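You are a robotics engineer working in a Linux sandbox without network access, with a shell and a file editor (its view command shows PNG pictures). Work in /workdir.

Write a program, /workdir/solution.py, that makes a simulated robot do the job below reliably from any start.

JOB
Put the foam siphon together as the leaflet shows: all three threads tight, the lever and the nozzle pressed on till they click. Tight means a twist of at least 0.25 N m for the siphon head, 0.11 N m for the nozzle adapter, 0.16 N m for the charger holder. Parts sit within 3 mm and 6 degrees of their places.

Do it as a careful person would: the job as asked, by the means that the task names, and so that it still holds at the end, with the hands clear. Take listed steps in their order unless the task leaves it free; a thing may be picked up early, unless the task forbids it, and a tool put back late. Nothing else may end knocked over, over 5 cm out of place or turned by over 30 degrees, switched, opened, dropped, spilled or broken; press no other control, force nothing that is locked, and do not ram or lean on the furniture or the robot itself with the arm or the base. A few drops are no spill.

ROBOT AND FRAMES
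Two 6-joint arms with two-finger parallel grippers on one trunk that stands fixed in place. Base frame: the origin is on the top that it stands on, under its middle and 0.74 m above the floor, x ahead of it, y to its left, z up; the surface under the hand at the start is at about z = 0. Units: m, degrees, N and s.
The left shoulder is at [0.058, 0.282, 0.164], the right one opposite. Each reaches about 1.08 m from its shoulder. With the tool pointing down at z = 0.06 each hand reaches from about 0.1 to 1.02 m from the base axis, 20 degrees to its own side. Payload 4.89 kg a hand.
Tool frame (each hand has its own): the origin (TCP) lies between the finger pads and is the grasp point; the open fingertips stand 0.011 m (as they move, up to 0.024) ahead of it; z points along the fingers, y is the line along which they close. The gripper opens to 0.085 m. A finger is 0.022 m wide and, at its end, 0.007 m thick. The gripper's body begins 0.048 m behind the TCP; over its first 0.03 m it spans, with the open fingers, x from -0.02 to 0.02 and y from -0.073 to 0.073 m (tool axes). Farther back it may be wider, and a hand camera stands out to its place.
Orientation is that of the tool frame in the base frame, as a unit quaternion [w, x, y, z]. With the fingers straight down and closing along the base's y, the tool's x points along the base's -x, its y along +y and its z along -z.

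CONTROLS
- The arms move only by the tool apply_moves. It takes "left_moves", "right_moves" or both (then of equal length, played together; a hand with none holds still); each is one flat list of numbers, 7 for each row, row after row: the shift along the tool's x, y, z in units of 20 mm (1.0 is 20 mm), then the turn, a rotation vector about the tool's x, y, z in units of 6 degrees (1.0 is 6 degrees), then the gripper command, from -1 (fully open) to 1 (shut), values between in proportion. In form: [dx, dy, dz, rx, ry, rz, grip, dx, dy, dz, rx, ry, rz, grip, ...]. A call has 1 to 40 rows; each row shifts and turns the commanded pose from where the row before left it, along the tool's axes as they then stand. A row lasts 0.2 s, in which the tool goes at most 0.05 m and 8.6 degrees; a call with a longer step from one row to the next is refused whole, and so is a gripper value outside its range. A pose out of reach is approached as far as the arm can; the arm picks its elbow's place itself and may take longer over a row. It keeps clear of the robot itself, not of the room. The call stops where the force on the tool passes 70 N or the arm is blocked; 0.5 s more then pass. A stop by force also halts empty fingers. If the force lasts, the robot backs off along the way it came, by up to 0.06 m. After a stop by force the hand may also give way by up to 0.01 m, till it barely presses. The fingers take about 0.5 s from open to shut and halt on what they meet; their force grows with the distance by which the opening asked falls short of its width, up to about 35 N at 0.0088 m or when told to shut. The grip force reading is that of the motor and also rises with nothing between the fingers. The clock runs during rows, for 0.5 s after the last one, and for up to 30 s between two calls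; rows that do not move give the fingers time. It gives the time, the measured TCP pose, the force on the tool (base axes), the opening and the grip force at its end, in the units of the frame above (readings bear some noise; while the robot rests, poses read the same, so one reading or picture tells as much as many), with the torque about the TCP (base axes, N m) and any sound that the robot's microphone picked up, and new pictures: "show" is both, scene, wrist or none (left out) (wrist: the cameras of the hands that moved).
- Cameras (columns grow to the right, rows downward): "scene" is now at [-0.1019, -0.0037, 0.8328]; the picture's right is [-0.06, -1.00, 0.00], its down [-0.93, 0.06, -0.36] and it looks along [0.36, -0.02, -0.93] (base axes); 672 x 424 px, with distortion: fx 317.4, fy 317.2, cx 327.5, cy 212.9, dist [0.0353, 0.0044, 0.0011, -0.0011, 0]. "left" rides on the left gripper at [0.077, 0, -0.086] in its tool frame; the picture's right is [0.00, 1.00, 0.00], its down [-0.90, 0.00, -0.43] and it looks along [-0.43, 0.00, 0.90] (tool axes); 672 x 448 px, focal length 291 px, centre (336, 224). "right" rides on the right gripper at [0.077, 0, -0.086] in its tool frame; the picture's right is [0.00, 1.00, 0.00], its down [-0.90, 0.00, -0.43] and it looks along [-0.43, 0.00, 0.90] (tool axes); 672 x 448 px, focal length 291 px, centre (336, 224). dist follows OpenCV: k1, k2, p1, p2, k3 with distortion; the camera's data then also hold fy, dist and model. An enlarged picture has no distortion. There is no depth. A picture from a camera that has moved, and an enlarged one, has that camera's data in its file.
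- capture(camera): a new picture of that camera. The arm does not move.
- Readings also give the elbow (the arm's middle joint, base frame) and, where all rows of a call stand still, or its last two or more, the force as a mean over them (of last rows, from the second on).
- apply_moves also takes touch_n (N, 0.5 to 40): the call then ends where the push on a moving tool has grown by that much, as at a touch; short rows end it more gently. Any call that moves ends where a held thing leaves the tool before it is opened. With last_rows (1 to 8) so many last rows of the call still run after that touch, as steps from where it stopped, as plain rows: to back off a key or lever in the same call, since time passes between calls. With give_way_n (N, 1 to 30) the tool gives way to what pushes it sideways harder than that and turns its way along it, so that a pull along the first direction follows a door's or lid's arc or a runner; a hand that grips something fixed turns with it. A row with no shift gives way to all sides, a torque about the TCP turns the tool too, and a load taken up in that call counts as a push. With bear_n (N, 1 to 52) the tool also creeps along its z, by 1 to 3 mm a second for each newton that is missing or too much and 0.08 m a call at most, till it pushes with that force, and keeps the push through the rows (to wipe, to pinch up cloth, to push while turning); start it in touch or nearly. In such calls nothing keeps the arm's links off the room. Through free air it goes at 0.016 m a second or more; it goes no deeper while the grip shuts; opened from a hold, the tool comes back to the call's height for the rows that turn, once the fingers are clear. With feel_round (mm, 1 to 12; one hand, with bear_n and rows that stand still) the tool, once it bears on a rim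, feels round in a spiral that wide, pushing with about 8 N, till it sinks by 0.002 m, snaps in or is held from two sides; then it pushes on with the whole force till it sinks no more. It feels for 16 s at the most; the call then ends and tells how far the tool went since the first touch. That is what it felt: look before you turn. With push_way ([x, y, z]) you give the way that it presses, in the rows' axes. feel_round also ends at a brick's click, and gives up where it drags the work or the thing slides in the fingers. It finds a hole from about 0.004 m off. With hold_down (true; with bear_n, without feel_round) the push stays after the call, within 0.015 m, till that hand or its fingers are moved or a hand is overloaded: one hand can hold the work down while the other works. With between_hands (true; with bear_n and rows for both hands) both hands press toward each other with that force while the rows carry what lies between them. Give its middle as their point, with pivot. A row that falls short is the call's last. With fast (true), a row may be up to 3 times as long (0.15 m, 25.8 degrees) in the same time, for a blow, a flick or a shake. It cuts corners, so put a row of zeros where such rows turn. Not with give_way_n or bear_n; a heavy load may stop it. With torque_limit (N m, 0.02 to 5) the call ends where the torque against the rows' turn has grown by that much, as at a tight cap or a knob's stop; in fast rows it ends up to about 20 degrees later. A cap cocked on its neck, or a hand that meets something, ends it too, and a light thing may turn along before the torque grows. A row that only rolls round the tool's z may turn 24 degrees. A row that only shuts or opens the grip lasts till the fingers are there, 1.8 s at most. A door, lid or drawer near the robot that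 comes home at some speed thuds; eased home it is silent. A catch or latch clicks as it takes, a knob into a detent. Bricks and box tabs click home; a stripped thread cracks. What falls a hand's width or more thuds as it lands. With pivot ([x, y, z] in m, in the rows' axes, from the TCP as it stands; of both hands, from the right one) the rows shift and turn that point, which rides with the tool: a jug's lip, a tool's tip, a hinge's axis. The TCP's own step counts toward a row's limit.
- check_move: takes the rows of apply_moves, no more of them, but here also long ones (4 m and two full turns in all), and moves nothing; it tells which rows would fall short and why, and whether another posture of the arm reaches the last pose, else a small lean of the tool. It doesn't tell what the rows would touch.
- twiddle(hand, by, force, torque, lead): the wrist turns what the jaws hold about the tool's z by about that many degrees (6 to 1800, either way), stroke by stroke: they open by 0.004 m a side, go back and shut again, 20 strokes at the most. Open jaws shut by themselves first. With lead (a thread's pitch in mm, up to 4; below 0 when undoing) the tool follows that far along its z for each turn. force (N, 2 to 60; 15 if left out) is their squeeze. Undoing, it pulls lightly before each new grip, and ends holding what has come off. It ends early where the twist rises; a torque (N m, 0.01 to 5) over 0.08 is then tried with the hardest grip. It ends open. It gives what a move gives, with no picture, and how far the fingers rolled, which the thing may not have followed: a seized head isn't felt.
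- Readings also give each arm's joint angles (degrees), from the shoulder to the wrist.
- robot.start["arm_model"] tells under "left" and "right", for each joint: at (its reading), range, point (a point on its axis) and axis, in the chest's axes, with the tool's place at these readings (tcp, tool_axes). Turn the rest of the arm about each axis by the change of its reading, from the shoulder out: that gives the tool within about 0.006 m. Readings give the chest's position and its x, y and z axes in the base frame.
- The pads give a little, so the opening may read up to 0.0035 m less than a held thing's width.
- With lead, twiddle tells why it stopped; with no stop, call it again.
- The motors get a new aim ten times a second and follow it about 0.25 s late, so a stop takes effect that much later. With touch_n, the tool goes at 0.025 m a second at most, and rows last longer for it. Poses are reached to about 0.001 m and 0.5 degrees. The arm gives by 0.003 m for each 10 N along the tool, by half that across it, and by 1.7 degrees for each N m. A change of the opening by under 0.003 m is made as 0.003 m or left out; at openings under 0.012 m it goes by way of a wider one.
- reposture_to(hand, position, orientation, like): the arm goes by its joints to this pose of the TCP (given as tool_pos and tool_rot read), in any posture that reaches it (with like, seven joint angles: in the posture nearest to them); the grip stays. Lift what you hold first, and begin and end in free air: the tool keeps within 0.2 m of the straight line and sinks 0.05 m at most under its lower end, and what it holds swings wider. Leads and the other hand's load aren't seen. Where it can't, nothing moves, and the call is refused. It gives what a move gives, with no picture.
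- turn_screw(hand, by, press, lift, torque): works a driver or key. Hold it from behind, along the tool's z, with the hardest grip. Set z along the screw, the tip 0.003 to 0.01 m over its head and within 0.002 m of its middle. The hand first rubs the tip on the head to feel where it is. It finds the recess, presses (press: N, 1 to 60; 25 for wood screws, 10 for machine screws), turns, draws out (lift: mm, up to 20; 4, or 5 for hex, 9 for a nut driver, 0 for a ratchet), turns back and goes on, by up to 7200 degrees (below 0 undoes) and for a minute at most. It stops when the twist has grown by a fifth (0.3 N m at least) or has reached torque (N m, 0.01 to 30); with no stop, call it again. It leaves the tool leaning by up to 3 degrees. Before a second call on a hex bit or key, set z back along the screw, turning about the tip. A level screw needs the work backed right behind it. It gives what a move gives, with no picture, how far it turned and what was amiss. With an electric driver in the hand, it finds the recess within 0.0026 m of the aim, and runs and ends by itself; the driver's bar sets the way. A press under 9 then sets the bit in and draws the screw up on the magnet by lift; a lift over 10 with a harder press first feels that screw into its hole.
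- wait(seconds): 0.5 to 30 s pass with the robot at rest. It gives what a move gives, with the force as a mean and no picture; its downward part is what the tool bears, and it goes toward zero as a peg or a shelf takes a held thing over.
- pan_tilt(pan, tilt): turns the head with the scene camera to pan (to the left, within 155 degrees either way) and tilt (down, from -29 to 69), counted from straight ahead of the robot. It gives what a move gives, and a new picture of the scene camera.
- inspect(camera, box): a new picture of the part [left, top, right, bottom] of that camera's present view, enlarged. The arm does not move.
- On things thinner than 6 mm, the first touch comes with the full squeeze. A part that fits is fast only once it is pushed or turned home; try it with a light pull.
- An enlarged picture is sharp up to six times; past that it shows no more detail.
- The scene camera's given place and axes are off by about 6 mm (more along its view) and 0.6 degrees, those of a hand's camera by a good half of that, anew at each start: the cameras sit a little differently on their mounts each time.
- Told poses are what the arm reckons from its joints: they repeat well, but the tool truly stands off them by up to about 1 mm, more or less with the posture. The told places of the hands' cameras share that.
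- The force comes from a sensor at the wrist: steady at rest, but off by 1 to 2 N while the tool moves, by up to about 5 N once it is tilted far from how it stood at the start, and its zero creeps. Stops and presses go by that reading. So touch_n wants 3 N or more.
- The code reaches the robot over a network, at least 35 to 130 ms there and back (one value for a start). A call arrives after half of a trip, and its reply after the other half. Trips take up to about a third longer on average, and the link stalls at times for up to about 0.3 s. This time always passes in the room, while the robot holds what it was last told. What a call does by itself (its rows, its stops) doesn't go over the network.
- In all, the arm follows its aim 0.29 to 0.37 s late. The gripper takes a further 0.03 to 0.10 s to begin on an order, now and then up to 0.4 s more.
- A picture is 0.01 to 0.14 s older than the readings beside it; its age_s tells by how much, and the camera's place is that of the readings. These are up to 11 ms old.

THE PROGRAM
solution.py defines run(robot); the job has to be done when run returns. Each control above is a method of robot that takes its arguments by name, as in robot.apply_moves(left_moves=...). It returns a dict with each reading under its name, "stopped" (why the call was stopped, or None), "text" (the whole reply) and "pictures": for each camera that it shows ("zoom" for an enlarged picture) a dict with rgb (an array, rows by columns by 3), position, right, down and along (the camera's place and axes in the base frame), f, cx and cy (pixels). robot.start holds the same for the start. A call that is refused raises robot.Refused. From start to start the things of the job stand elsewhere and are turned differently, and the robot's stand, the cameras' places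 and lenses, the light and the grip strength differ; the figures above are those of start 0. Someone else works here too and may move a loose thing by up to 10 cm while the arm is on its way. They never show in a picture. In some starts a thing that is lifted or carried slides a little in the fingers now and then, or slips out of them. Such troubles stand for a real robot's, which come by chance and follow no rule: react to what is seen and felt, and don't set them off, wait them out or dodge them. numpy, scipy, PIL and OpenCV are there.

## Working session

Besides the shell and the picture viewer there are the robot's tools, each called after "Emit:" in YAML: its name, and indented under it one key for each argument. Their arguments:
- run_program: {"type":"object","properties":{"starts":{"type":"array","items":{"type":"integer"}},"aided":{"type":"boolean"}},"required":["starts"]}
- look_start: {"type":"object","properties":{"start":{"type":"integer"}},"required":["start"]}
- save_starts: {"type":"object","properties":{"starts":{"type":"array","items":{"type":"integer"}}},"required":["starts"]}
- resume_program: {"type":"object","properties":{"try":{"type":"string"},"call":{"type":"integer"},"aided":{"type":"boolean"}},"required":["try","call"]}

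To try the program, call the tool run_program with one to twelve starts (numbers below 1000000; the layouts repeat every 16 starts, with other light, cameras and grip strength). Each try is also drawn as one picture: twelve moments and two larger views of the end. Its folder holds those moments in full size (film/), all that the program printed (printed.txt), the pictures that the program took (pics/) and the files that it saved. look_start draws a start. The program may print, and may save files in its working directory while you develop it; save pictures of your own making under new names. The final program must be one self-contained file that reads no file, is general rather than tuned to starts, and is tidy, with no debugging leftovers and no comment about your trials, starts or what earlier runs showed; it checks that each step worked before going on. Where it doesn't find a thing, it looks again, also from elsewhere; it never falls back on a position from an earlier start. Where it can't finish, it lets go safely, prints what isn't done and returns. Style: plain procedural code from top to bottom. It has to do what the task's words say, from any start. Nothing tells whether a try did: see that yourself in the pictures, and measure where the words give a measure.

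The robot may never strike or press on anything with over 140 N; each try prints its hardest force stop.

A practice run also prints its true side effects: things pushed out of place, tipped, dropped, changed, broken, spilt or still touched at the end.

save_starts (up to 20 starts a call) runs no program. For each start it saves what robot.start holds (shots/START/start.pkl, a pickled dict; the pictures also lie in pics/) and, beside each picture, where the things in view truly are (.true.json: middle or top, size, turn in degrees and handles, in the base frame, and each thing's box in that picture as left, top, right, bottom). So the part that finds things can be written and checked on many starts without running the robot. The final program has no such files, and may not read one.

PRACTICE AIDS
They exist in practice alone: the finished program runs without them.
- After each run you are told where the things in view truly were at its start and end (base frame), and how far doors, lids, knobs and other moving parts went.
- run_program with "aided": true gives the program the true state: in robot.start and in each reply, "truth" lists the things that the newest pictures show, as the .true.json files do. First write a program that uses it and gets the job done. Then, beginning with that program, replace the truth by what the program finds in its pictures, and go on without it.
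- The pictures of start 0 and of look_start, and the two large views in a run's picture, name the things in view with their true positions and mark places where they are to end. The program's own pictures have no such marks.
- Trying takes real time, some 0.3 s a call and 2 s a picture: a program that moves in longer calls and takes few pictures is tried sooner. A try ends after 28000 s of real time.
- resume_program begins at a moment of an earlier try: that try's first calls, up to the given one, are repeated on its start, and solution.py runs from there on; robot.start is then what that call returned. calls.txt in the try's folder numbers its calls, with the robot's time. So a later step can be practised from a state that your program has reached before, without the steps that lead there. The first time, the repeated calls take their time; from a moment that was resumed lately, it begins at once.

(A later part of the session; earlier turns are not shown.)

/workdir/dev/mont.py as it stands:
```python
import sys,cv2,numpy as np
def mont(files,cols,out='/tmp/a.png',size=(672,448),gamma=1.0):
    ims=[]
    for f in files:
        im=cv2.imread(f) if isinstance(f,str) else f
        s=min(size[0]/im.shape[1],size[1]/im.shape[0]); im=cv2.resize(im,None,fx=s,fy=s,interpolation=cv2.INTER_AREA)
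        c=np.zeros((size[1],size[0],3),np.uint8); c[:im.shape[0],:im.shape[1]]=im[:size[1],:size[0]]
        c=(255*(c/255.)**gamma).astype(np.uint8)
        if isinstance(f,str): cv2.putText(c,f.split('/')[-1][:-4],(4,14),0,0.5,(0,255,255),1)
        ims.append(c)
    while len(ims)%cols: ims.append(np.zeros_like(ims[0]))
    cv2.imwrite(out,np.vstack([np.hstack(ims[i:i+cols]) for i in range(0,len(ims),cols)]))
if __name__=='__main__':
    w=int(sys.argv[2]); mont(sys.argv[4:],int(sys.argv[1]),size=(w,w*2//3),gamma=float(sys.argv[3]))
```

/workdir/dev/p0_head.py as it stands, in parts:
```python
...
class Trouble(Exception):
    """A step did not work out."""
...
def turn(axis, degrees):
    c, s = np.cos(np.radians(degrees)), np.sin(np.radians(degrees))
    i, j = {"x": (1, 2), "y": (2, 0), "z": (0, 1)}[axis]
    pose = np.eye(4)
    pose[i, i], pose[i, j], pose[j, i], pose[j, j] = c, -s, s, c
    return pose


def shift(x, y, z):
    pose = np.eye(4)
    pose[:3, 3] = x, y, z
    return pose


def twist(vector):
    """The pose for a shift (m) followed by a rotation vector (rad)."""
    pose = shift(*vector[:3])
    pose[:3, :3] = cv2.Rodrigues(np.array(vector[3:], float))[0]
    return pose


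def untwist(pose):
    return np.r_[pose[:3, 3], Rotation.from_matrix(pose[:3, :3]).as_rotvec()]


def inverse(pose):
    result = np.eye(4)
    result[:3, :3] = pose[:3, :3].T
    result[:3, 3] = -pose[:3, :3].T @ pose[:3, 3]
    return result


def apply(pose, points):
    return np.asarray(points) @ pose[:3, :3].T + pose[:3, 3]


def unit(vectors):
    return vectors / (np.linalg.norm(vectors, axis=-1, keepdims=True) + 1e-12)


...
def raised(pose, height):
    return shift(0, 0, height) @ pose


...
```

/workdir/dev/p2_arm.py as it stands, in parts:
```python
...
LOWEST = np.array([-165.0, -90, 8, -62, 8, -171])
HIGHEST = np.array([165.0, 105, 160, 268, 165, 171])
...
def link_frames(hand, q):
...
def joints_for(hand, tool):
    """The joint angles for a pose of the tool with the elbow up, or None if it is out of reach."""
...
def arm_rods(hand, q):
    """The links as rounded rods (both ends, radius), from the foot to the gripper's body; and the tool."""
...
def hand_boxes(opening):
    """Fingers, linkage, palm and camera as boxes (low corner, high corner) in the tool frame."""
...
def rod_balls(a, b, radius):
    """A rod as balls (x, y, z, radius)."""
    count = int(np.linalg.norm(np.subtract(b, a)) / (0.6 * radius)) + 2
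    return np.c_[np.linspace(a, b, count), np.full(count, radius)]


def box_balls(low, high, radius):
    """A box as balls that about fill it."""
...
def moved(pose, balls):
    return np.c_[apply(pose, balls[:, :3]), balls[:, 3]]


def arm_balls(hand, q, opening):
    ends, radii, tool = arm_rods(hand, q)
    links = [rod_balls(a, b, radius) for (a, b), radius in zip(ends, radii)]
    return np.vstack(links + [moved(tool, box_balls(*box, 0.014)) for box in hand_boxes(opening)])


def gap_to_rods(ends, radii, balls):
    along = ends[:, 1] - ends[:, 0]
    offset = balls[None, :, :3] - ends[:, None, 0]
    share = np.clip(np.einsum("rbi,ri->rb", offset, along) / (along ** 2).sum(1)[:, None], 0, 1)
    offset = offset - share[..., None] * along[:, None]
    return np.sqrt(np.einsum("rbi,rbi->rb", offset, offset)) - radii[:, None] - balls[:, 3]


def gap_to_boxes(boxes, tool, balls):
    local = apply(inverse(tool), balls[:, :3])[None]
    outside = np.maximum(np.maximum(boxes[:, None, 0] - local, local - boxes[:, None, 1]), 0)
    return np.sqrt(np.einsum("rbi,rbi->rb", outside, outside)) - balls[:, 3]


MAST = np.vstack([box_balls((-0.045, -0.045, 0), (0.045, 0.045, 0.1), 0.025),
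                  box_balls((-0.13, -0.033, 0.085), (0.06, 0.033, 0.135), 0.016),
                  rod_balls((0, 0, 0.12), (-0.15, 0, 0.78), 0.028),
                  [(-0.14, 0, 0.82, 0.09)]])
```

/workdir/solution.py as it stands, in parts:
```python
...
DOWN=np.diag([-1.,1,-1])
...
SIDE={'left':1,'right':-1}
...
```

View /tmp/a.png

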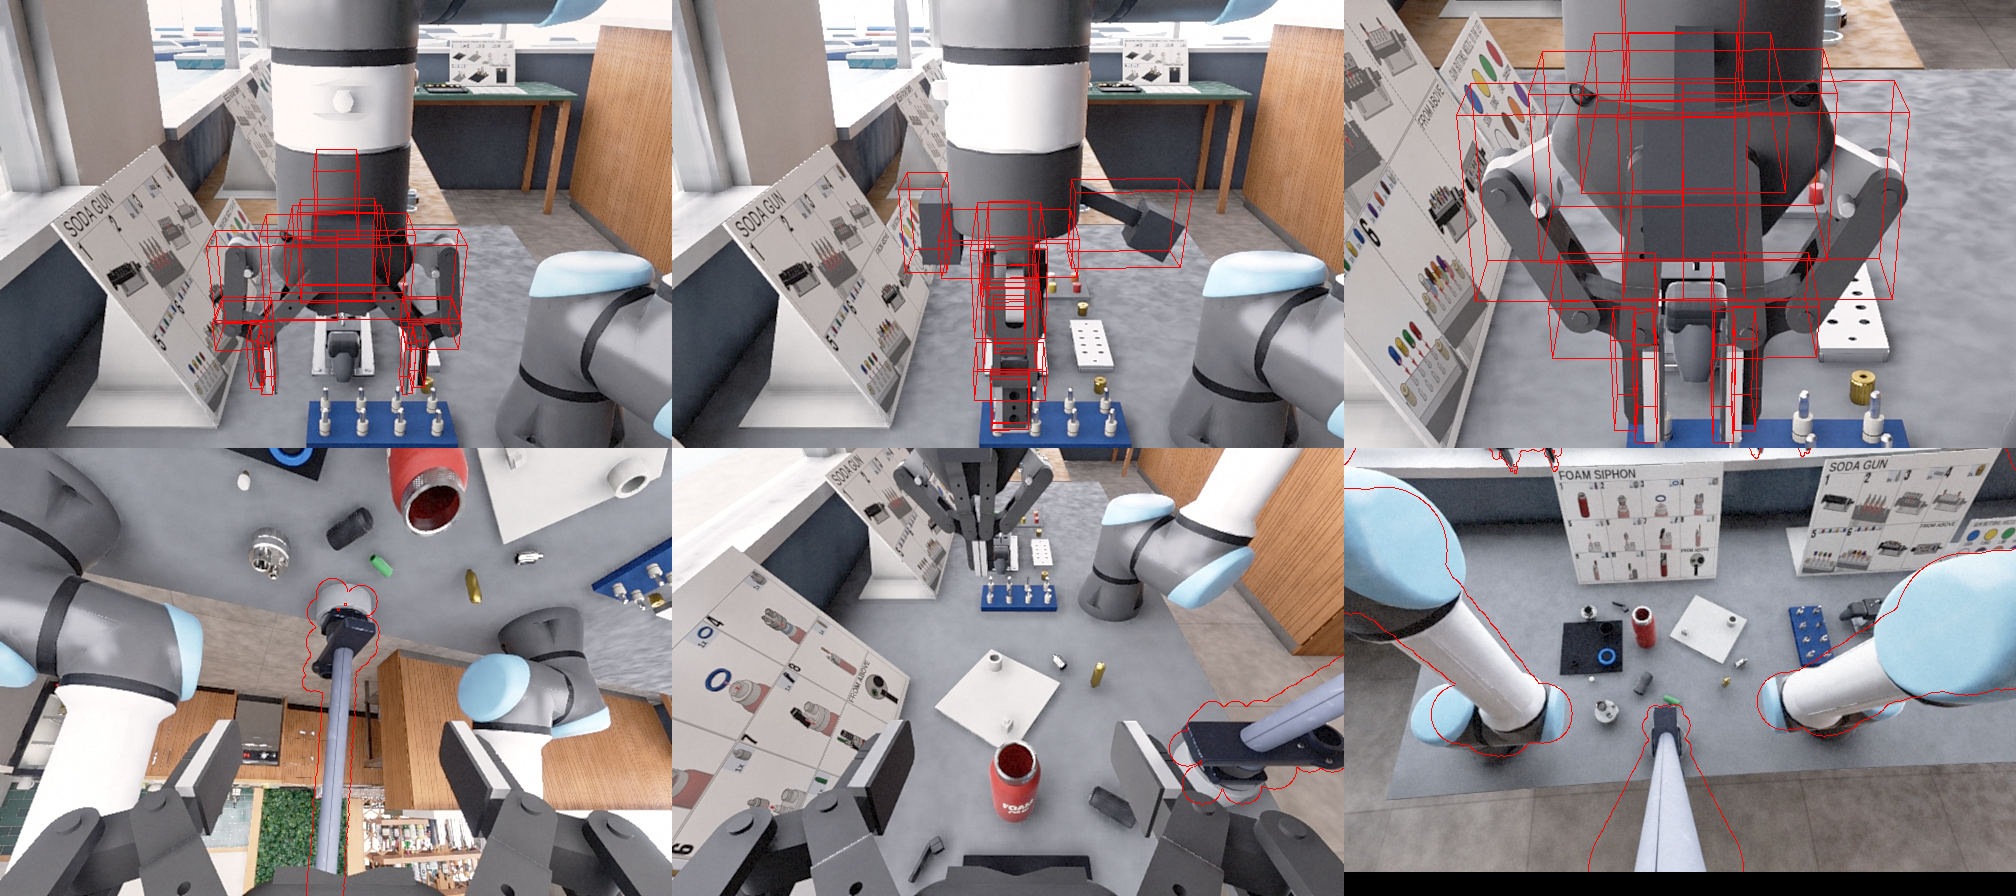

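```bash
cd /workdir; python3 - <<'E'
s=open('dev/p2_arm.py').read()
s=s.replace("box_balls((-0.13, -0.033, 0.085), (0.06, 0.033, 0.135), 0.016)","box_balls((-0.13, -0.026, 0.09), (0.055, 0.026, 0.13), 0.013)").replace("(-0.15, 0, 0.78), 0.028)","(-0.15, 0, 0.78), 0.023)")
open('dev/p2_arm.py','w').write(s)
E
cat > dev/p3_move.py <<'E'
# ---------------------------------------------------------------- moving

def take_in(reply):
    """Note the readings of a reply."""
    W.reply = reply
    for hand in HANDS:
        w, x, y, z = reply[hand + "_tool_rot"]
        W.tool[hand] = shift(*reply[hand + "_tool_pos"])
        W.tool[hand][:3, :3] = Rotation.from_quat([x, y, z, w]).as_matrix()
        W.q[hand] = np.delete(reply[hand + "_joint angles"], 2)
        W.opening[hand] = reply[hand + "_opening"]
        W.force[hand] = np.array(reply[hand + "_contact_force"])
        if W.held[hand]:
            W.pose[W.held[hand]] = W.tool[hand] @ W.grip[hand]
    return reply


def play(hand, poses, rest=0, **options):
    """Take the tool through these poses, one row each, and then let it rest for some rows."""
    grip = float(np.clip(1 - 2 * W.asked[hand] / FULL_OPENING, -1, 1))
    steps = [untwist(inverse(a) @ b) for a, b in zip([W.tool[hand]] + poses, poses)] + [np.zeros(6)] * rest
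    rows = [[*(step[:3] / 0.02), *(np.degrees(step[3:]) / 6), grip] for step in steps]
    return take_in(W.robot.apply_moves(**{hand + "_moves": np.ravel(rows).tolist()}, **options))


def line(start, goal, step=0.04, degrees=8.0):
    """Poses on the straight way to a goal."""
    way = untwist(inverse(start) @ goal)
    count = int(max(np.linalg.norm(way[:3]) / step, np.degrees(np.linalg.norm(way[3:])) / degrees)) + 1
    return [start @ twist(way * (i + 1) / count) for i in range(count)]


def follow(hand, poses, **options):
    """Play any number of poses. The last one is repeated if the tool falls short of it."""
    while len(poses) > 38 and not play(hand, poses[:38], 1, **options)["stopped"]:
        poses = line(W.tool[hand], poses[38]) + poses[39:]
    if len(poses) <= 38:
        play(hand, poses, 2, **options)
    return W.reply


def straight(hand, goal, step=0.03, **options):
    return follow(hand, line(W.tool[hand], goal, step), **options)


def set_fingers(hand, opening):
    W.asked[hand] = opening
    return play(hand, [], 2)


def miss(a, b):
    """How far two poses are apart, in m and in degrees."""
    way = untwist(inverse(a) @ b)
    return np.linalg.norm(way[:3]), np.degrees(np.linalg.norm(way[3:]))


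def obstacles(hand, leave_out=(), other_q=None):
    """All that this hand must not meet, as balls."""
    other = OTHER[hand]
    things = [moved(pose, SHAPES[name].balls) for name, pose in W.pose.items()
              if name != W.held[hand] and name not in leave_out]
    robot = np.vstack([MAST, arm_balls(other, W.q[other] if other_q is None else other_q, W.opening[other])])
    return np.vstack([robot + (0, 0, 0, ROBOT_MARGIN), *things])


def clearance(hand, q, opening, balls, load=None):
    """The least gap between the arm, with the load in its hand, and the balls, the table and itself."""
    ends, radii, tool = arm_rods(hand, q)
    boxes = hand_boxes(opening)
    near = balls[np.linalg.norm(balls[:, :3] - tool[:3, 3], axis=1) < 0.22]
    own = np.vstack([rod_balls(*ends[i], radii[i] + ROBOT_MARGIN) for i in (0, 1, 2, 3, 5)])
    inner = np.vstack([rod_balls(*ends[i], radii[i] + ROBOT_MARGIN) for i in (0, 1, 2, 3)])
    lowest = tool[2, 3] + np.minimum(boxes[:, 0] * tool[2, :3], boxes[:, 1] * tool[2, :3]).sum(1)
    gaps = [gap_to_rods(ends[3:], radii[3:], balls).min(),
            gap_to_boxes(boxes, tool, np.vstack([near, own])).min(),
            gap_to_rods(ends[7:], radii[7:], inner).min(),
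            (ends[5:, :, 2].min(1) - radii[5:]).min(), lowest.min() + TABLE_LEEWAY]
    if load is not None:
        load = moved(tool, load)
        near = np.vstack([near, own])
        gaps += [(cdist(load[:, :3], near[:, :3]) - load[:, 3:] - near[:, 3]).min(), (load[:, 2] - load[:, 3]).min()]
    return min(gaps)


def load_of(hand):
    return moved(W.grip[hand], SHAPES[W.held[hand]].balls) if W.held[hand] else None


def joint_line(a, b):
    count = int(np.abs((b - a) * (1, 1, 1, 1, 1, 0.7)).max() / 4) + 1
    return [a + (b - a) * (i + 1) / count for i in range(count)]


def tool_line(hand, a, b):
    """Joint angles along a straight way of the tool, or None if the arm cannot follow it."""
    way = [joints_for(hand, pose) for pose in [a] + line(a, b, 0.02, 6)]
    if any(q is None for q in way) or np.abs(np.diff(way, axis=0)).max() > 25:
        return None
    return way[1:]


def routes(hand, q_goal):
    """Ways to a posture, the plain ones first."""
    q_start, start, goal = W.q[hand], W.tool[hand], link_frames(hand, q_goal)[-1]
    distance, degrees = miss(start, goal)
    if distance < 0.12 and degrees < 100:
        yield tool_line(hand, start, goal)
    for height in (0.24, 0.31, 0.38, 0.45):
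        above_start, above_goal = (raised(pose, max(0, height - pose[2, 3])) for pose in (start, goal))
        rise, sink = tool_line(hand, start, above_start), tool_line(hand, goal, above_goal)
        if rise and sink:
            yield rise + joint_line(rise[-1], sink[-1]) + sink[-2::-1] + [q_goal]
    ends = []
    for pose, q in ((start, q_start), (goal, q_goal)):
        ways = [tool_line(hand, pose, raised(pose @ shift(0, 0, -back), up))
                for back, up in itertools.product((0, 0.05, 0.1), (0.03, 0.1, 0.2, 0.3))]
        ends.append([[q]] + [[q] + way for way in ways if way])
    for _ in range(150):
        rise, sink = (ways[W.dice.integers(len(ways))] for ways in ends)
        via = (rise[-1] + sink[-1]) / 2 + W.dice.normal(0, 1, 6) * (15, 15, 20, 20, 15, 30) - (0, 5, 10, 10, 0, 0)
        via = np.clip(via, LOWEST, HIGHEST)
        yield rise + joint_line(rise[-1], via) + joint_line(via, sink[-1]) + sink[::-1]


def plan(hand, q_goal):
    """The first route that keeps well clear of everything; near its ends it may be as close as they are."""
    balls, load = obstacles(hand), load_of(hand)
    ends = np.array([W.tool[hand][:3, 3], link_frames(hand, q_goal)[-1][:3, 3]])
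    at_ends = np.array([clearance(hand, q, W.opening[hand], balls, load) for q in (W.q[hand], q_goal)])

    def is_clear(q):
        away = np.linalg.norm(ends - link_frames(hand, q)[-1][:3, 3], axis=1)
        needed = min(0.015, (np.minimum(at_ends, 0.006) - 0.002 + 0.05 * away).min())
        return clearance(hand, q, W.opening[hand], balls, load) > needed

    for route in routes(hand, q_goal):
        if route and all(is_clear(route[i]) for i in W.dice.permutation(len(route))):
            return route
    raise Trouble(f"no free way for the {hand} arm")


def rows_along(hand, route):
    """As few poses as the limits of a row allow, along a route."""
    fine, last = [], W.q[hand]
    for q in route:
        fine += [link_frames(hand, last + (q - last) * share)[-1] for share in (0.25, 0.5, 0.75, 1)]
        last = q
    poses, anchor = [], W.tool[hand]
    for pose, following in zip(fine, fine[1:]):
        distance, degrees = miss(anchor, following)
        if distance > 0.045 or degrees > 8.2:
            poses += line(anchor, pose, 0.048, 8.4)
            anchor = pose
    return poses + line(anchor, fine[-1], 0.048, 8.4)


def travel(hand, goal):
    """Bring the tool to a pose through free air."""
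    q_goal = joints_for(hand, goal)
    if q_goal is None:
        raise Trouble(f"the {hand} hand cannot reach that far")
    for _ in range(3):
        distance, degrees = miss(W.tool[hand], goal)
        if distance < 0.001 and degrees < 0.5:
            return
        follow(hand, rows_along(hand, plan(hand, q_goal)))
    distance, degrees = miss(W.tool[hand], goal)
    if distance > 0.003 or degrees > 1.5:
        raise Trouble(f"the {hand} arm is held up: {W.reply['stopped']}")


PARKED = np.array([-115.0, -12, 92, 80, 90, 0])
ROBOT_MARGIN = 0.008
TABLE_LEEWAY = 0.004


def park(hand):
    travel(hand, link_frames(hand, PARKED)[-1])


def begin(robot):
    W.robot, W.dice = robot, np.random.default_rng(0)
    W.tool, W.q, W.opening, W.force, W.grip, W.pose = {}, {}, {}, {}, {}, {}
    W.held = dict.fromkeys(HANDS)
    W.asked = dict.fromkeys(HANDS, FULL_OPENING)
    W.mount = {hand: np.eye(4) for hand in HANDS}
    take_in(robot.start)


E
cat > dev/build.sh <<'E'
#!/bin/bash
cd /workdir; cat dev/p[0-9]*.py "$@" > solution.py; python3 -m py_compile solution.py
E
chmod +x dev/build.sh
cat > dev/t_survey.py <<'E'
import pickle, time
SHAPES={}
LOOKOUTS = [(0.33, 0.10, 0.27, 0, 0), (0.36, -0.10, 0.27, -30, 20), (0.36, -0.10, 0.27, -90, 0), (0.30, -0.30, 0.27, -90, 0), (0.20, -0.12, 0.27, -180, 0),
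            (0.22, -0.20, 0.25, -135, -20), (0.36, 0.06, 0.27, -180, 0)]
def run(robot):
    begin(robot); out=[]; truth={}
    for h in HANDS: straight(h,raised(W.tool[h],max(0.01,.36-W.tool[h][2,3])))
    first='right' if W.tool['right'][1,3]+W.tool['left'][1,3]<0 else 'left'
    park(first); park(OTHER[first])
    for h in HANDS:
        s=SIDE[h]
        for x,y,z,yaw,pitch in LOOKOUTS:
            try: travel(h,shift(x,s*y,z)@turn('z',s*yaw)@turn('y',-pitch)@DOWN)
            except Trouble as e: print(h,x,y,yaw,e,W.reply['text'][:300]); continue
            r=robot.capture(camera=h); take_in(r) if 'left_tool_pos' in r else None
            out.append((h,W.tool[h].copy(),r['pictures'][h]))
            for t in r.get('truth',[]): truth[t['name']]=t
        r=robot.inspect(camera=h,box=[140,260,290,400]); out.append((h+'f',W.tool[h].copy(),r['pictures']['zoom']))
        r=robot.inspect(camera=h,box=[390,260,540,400]); out.append((h+'f',W.tool[h].copy(),r['pictures']['zoom']))
        park(h)
    print(list(r.keys()))
    pickle.dump((out,truth),open('out.pkl','wb'))
E
dev/build.sh dev/t_survey.py
```

```text
(no output)
```

Emit:
run_program:
  starts: [0,1]
  aided: true

```text
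start 0: the program ran to its end; ended at 89 s after 47 calls; force stops 0; side effects: none; picture: runs/007_start0/film.png
truly, at the start (base frame, m): siphon bottle middle [0.295, 0.043, 0.073], turned -170.0 degrees; infusion sieve middle [0.38, 0.203, 0.018], turned -84.0 degrees; head gasket middle [0.24, 0.15, 0.023], turned 90.0 degrees; piston valve middle [0.178, 0.19, 0.012], turned 179.0 degrees; gas charger middle [0.144, -0.162, 0.033], turned 38.0 degrees; siphon head middle [0.087, 0.148, 0.028], turned 38.0 degrees; nozzle adapter middle [0.205, -0.216, 0.011], turned 28.0 degrees; siphon lever middle [0.406, 0.116, 0.008], turned -36.0 degrees; charger holder middle [0.161, 0.053, 0.015], turned -117.0 degrees; foam nozzle middle [0.111, -0.018, 0.008], turned 63.0 degrees; siphon leaflet middle [0.587, 0.032, 0.133], turned -90.0 degrees; gun valve middle [0.347, -0.401, 0.029], turned 90.0 degrees
truly, at the end (base frame, m): siphon bottle middle [0.295, 0.043, 0.073], turned -170.0 degrees; infusion sieve middle [0.38, 0.203, 0.018], turned -84.0 degrees; head gasket middle [0.24, 0.15, 0.023], turned 90.0 degrees; piston valve middle [0.178, 0.19, 0.012], turned 179.0 degrees; gas charger middle [0.144, -0.162, 0.033], turned 38.0 degrees; siphon head middle [0.087, 0.148, 0.028], turned 38.0 degrees; nozzle adapter middle [0.205, -0.216, 0.011], turned 28.0 degrees; siphon lever middle [0.406, 0.116, 0.008], turned -36.0 degrees; charger holder middle [0.161, 0.053, 0.015], turned -117.0 degrees; foam nozzle middle [0.111, -0.018, 0.008], turned 63.0 degrees
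['stopped', 'text', '3.20 times; it has an f, cx and cy of its own', 'truth', 'pictures']

start 1: the program ran to its end; ended at 89 s after 46 calls; force stops 0; side effects: none; picture: runs/007_start1/film.png
truly, at the start (base frame, m): siphon bottle middle [0.324, 0.107, 0.073], turned -35.0 degrees; infusion sieve middle [0.413, 0.099, 0.018], turned -95.0 degrees; head gasket middle [0.248, 0.212, 0.023], turned 98.0 degrees; piston valve middle [0.126, 0.272, 0.012], turned -165.0 degrees; gas charger middle [0.401, 0.204, 0.033], turned 72.0 degrees; siphon head middle [0.257, 0.423, 0.028], turned -50.0 degrees; nozzle adapter middle [0.055, 0.072, 0.011], turned -172.0 degrees; siphon lever middle [0.196, -0.121, 0.006], turned 122.0 degrees; charger holder middle [0.131, 0.087, 0.015], turned -27.0 degrees; foam nozzle middle [0.401, -0.177, 0.008], turned 123.0 degrees; siphon leaflet middle [0.588, 0.215, 0.133], turned -100.0 degrees; charger rack middle [0.302, -0.065, 0.019], turned -79.0 degrees; sieve rack middle [0.281, 0.263, 0.017], turned -82.0 degrees
truly, at the end (base frame, m): siphon bottle middle [0.324, 0.107, 0.073], turned -35.0 degrees; infusion sieve middle [0.413, 0.099, 0.018], turned -95.0 degrees; head gasket middle [0.248, 0.212, 0.023], turned 98.0 degrees; piston valve middle [0.126, 0.272, 0.012], turned -165.0 degrees; gas charger middle [0.401, 0.204, 0.033], turned 72.0 degrees; siphon head middle [0.257, 0.423, 0.028], turned -50.0 degrees; nozzle adapter middle [0.055, 0.072, 0.011], turned -172.0 degrees; siphon lever middle [0.196, -0.121, 0.006], turned 122.0 degrees; charger holder middle [0.131, 0.087, 0.015], turned -27.0 degrees; foam nozzle middle [0.401, -0.177, 0.008], turned 123.0 degrees
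['stopped', 'text', '3.20 times; it has an f, cx and cy of its own', 'truth', 'pictures']
```

```bash
cd /workdir; ls runs; cat runs/007_start0/calls.txt | tr '\n' ';'; python3 -c "
import pickle,sys; sys.path.insert(0,'dev')
from mont import *
o,t=pickle.load(open('runs/007_start0/out.pkl','rb'))
mont([p['rgb'][:,:,::-1] for h,T,p in o],4,'/tmp/a.png',size=(480,320),gamma=0.8)
"
```

```text
002_start0
003_start0
004_start0
005_start0
006_start0
007_start0
007_start1
1 1.5 s apply_moves;2 2.8 s apply_moves;3 9.0 s apply_moves;4 14.7 s apply_moves;5 20.8 s apply_moves;6 22.1 s apply_moves;7 22.2 s capture;8 24.3 s apply_moves;9 25.6 s apply_moves;10 25.6 s capture;11 28.6 s apply_moves;12 28.6 s capture;13 30.9 s apply_moves;14 31.0 s capture;15 34.7 s apply_moves;16 34.7 s capture;17 37.1 s apply_moves;18 37.1 s capture;19 39.8 s apply_moves;20 41.1 s apply_moves;21 41.2 s capture;22 41.2 s inspect;23 41.3 s inspect;24 50.0 s apply_moves;25 51.3 s apply_moves;26 57.5 s apply_moves;27 58.8 s apply_moves;28 58.8 s capture;29 60.9 s apply_moves;30 61.0 s capture;31 63.9 s apply_moves;32 64.0 s capture;33 66.3 s apply_moves;34 67.6 s apply_moves;35 68.9 s apply_moves;36 69.0 s capture;37 72.7 s apply_moves;38 74.0 s apply_moves;39 74.0 s capture;40 76.3 s apply_moves;41 76.4 s capture;42 79.1 s apply_moves;43 79.1 s capture;44 79.2 s inspect;45 79.2 s inspect;46 88.0 s apply_moves;47 89.3 s apply_moves;
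```

View /tmp/a.png

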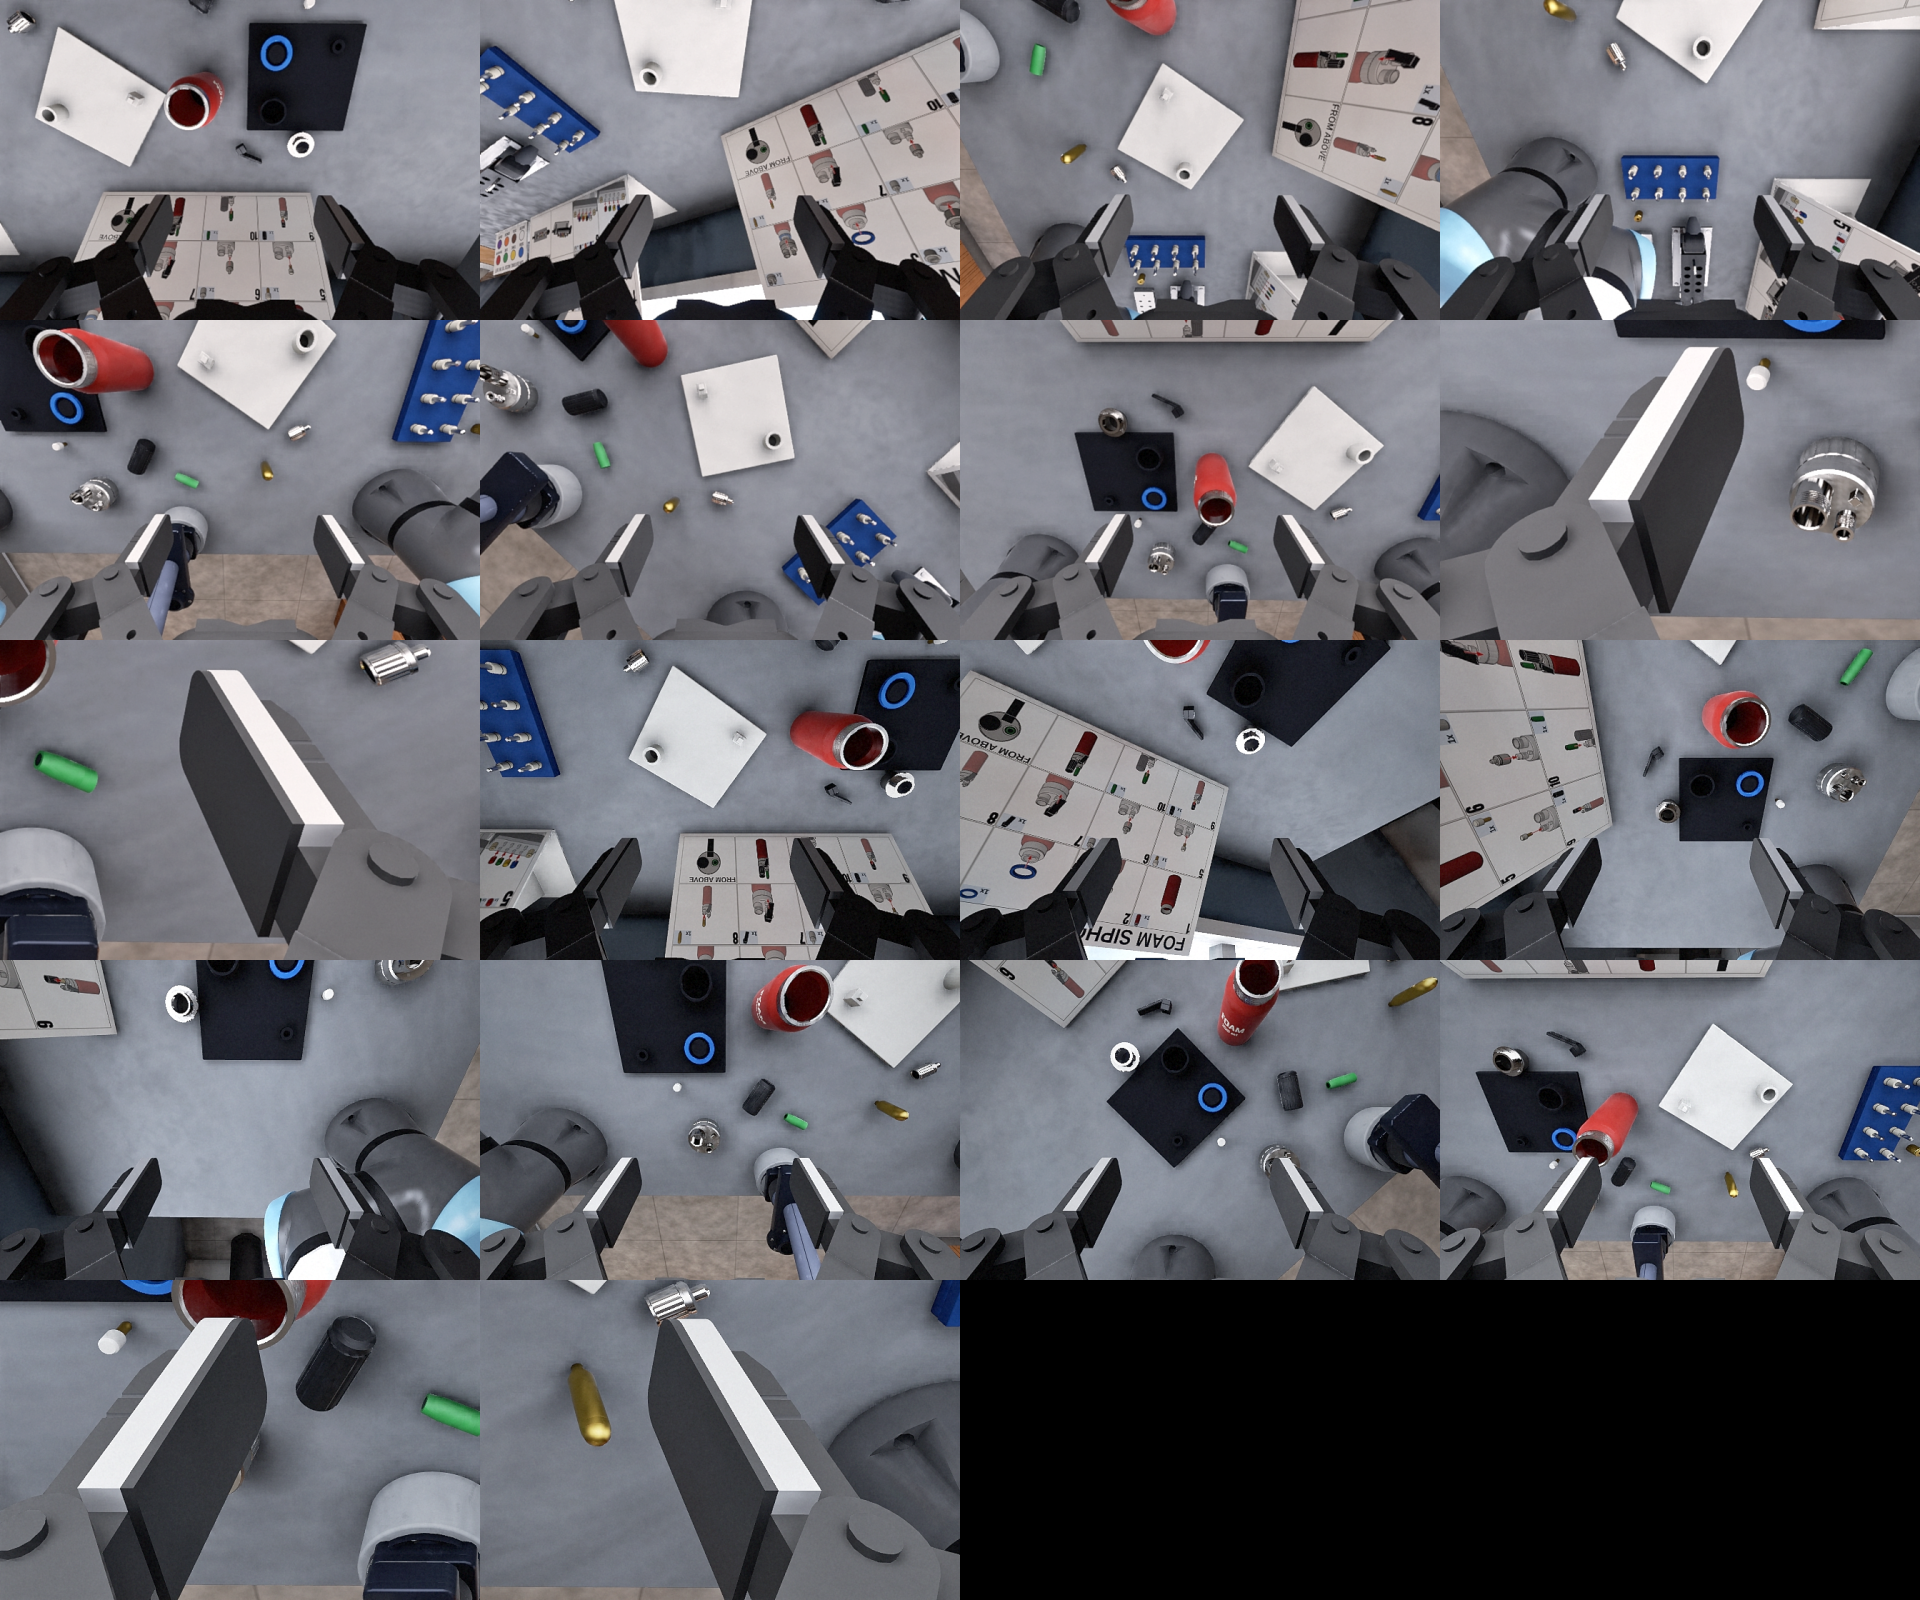

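```bash
cd /workdir; cat > dev/p4_camera.py <<'E'
# ---------------------------------------------------------------- cameras

def make_view(hand, picture):
    """A picture with its camera's pose as told; W.mount holds what must be added to that."""
    told = shift(*picture["position"])
    axes = np.array([picture["right"], picture["down"], picture["along"]], float).T
    told[:3, :3] = Rotation.from_matrix(axes).as_matrix()
    rgb = np.ascontiguousarray(picture["rgb"], np.uint8)
    return SimpleNamespace(hand=hand, told=told, rgb=rgb, f=picture["f"], middle=np.array([picture["cx"], picture["cy"]]) - 0.5,
                           tool=W.tool[hand], opening=W.opening[hand], slopes={})


def camera_of(view):
    return view.told @ W.mount[view.hand]


def project(view, points):
    local = apply(inverse(camera_of(view)), points)
    return view.middle + view.f * local[..., :2] / np.maximum(local[..., 2:], 1e-3)


def sight_lines(view, pixels):
    return unit(np.c_[(pixels - view.middle) / view.f, np.ones(len(pixels))])


def calibrate(views):
    """Find how the cameras really sit on the hands: rays to the same spot from two views must meet."""
    sift, matcher, features = cv2.SIFT_create(1500, contrastThreshold=0.015, enable_precise_upscale=True), cv2.BFMatcher(), []
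    for view in views:
        mask = np.ones(view.rgb.shape[:2], np.uint8)
        mask[255:, :260] = mask[255:, -260:] = mask[390:] = 0
        spots, looks = sift.detectAndCompute(cv2.cvtColor(view.rgb, cv2.COLOR_RGB2GRAY), mask)
        features.append((sight_lines(view, np.array([spot.pt for spot in spots])), looks))
    pairs = []
    for i, j in itertools.combinations(range(len(views)), 2):
        if np.linalg.norm(views[i].told[:3, 3] - views[j].told[:3, 3]) > 0.05:
            pairs += [(i, j, *features[i][0][best.queryIdx], *features[j][0][best.trainIdx])
                      for best, second in matcher.knnMatch(features[i][1], features[j][1], 2)
                      if best.distance < 0.8 * second.distance]
    pairs = np.array(pairs)

    def misses(x, pairs):
        W.mount = {hand: twist(x[6 * k:6 * k + 6]) for k, hand in enumerate(HANDS)}
        cameras = np.array([camera_of(view) for view in views])
        one, two = cameras[pairs[:, 0].astype(int)], cameras[pairs[:, 1].astype(int)]
        a = np.einsum("nij,nj->ni", one[:, :3, :3], pairs[:, 2:5])
        b = np.einsum("nij,nj->ni", two[:, :3, :3], pairs[:, 5:8])
        base = unit(two[:, :3, 3] - one[:, :3, 3])
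        across_a, across_b = np.cross(base, a), np.cross(base, b)
        return (across_a * b).sum(1) / np.sqrt((across_a ** 2 + across_b ** 2).sum(1))

    x, spread = np.zeros(12), np.tile([0.003] * 3 + [0.006] * 3, 2)
    for gate in (0.03, 0.008, 0.004):
        good = pairs[np.abs(misses(x, pairs)) < gate]
        x = least_squares(lambda x: np.r_[misses(x, good) / (gate / 6), 0.5 * x / spread], x,
                          loss="cauchy", x_scale=spread).x
    return np.abs(misses(x, good)), good, x


E
cat > dev/off.py <<'E'
import pickle,sys,glob,time,os
os.chdir('/workdir'); sys.path.insert(0,'dev')
from mont import mont
for f in sorted(glob.glob('dev/p[0-9]*.py')): exec(compile(open(f).read(),f,'exec'))
np.set_printoptions(precision=4,suppress=True,linewidth=160)
def fake(start=0):
    s=pickle.load(open(f'shots/{start}/start.pkl','rb')); begin(SimpleNamespace(start=s))
def mkview(h,T,p,opening=0.085):
    W.tool[h]=T; W.opening[h]=opening; return make_view(h,p)
def load_survey(d):
    o,t=pickle.load(open(d+'/out.pkl','rb')); fake()
    return [mkview(h,T,p) for h,T,p in o if h in HANDS],[mkview(h[:-1],T,p) for h,T,p in o if h not in HANDS],t
E
cat > /tmp/t.py <<'E'
exec(open('dev/off.py').read())
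ims=[]
for d in sys.argv[1:]:
    V,F,t=load_survey(d); t0=time.time()
    r,g,x=calibrate(V); print(len(r),np.median(r)*291,time.time()-t0, V[0].f,V[7].f)
    print((x.reshape(2,6)*[1e3,1e3,1e3,57.3,57.3,57.3]).round(2))
    print('told in tool',(inverse(V[0].tool)@V[0].told)[:3].round(4).tolist())
    for v in F:
        im=v.rgb[:,:,::-1].copy()
        for lo,hi in hand_boxes(.0851)[[0,4]]:
            C=np.array(list(itertools.product(*zip(lo,hi)))); u=project(v,apply(v.tool,C))
            for i,j in itertools.combinations(range(8),2):
                if (i^j) in(1,2,4): cv2.line(im,tuple((u[i]*16).astype(int)),tuple((u[j]*16).astype(int)),(0,0,255),1,cv2.LINE_AA,4)
        ims.append(im)
    for h in (V[:7],V[7:]):
        r,g,x=calibrate(h); print('  alone',len(r),np.median(r)*291,(x.reshape(2,6)*[1e3,1e3,1e3,57.3,57.3,57.3]).round(2).tolist())
mont(ims,4,size=(480,448))
E
python3 /tmp/t.py runs/007_start0 runs/007_start1
```

```text
892 0.24980384615506512 1.0542187690734863 290.7 290.7
[[-2.38 -0.07 -3.75  0.3  -0.02 -0.29]
 [ 2.34 -0.59  4.33  0.37 -0.28 -0.08]]
told in tool [[0.0, -0.9026, -0.4305, 0.0764], [1.0, 0.0011, -0.0022, -0.0004], [0.0024, -0.4305, 0.9026, -0.0859]]
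  alone 226 0.2517827312653754 [[-1.44, 0.66, -2.4, 0.51, -0.1, -0.49], [0.0, 0.0, 0.0, 0.0, 0.0, 0.0]]
  alone 169 0.2754911979266304 [[0.0, 0.0, 0.0, 0.0, 0.0, 0.0], [-2.26, -0.3, 7.81, 0.68, 0.25, 0.28]]
932 0.2541523558894994 1.203141450881958 290.7 290.7
[[ 3.17 -1.9   5.68 -0.57  0.6   0.12]
 [-2.24 -0.48 -1.82  0.03 -0.48 -0.23]]
told in tool [[-0.0006, -0.903, -0.4296, 0.0763], [1.0, -0.0012, 0.0011, -0.0005], [-0.0015, -0.4296, 0.903, -0.0861]]
  alone 218 0.23131832833272822 [[3.74, -2.68, 5.94, -0.66, 0.5, 0.18], [0.0, 0.0, 0.0, 0.0, 0.0, 0.0]]
  alone 278 0.2337376354928441 [[0.0, 0.0, 0.0, 0.0, 0.0, 0.0], [-1.55, -0.57, -1.62, 0.0, -0.53, -0.32]]
```

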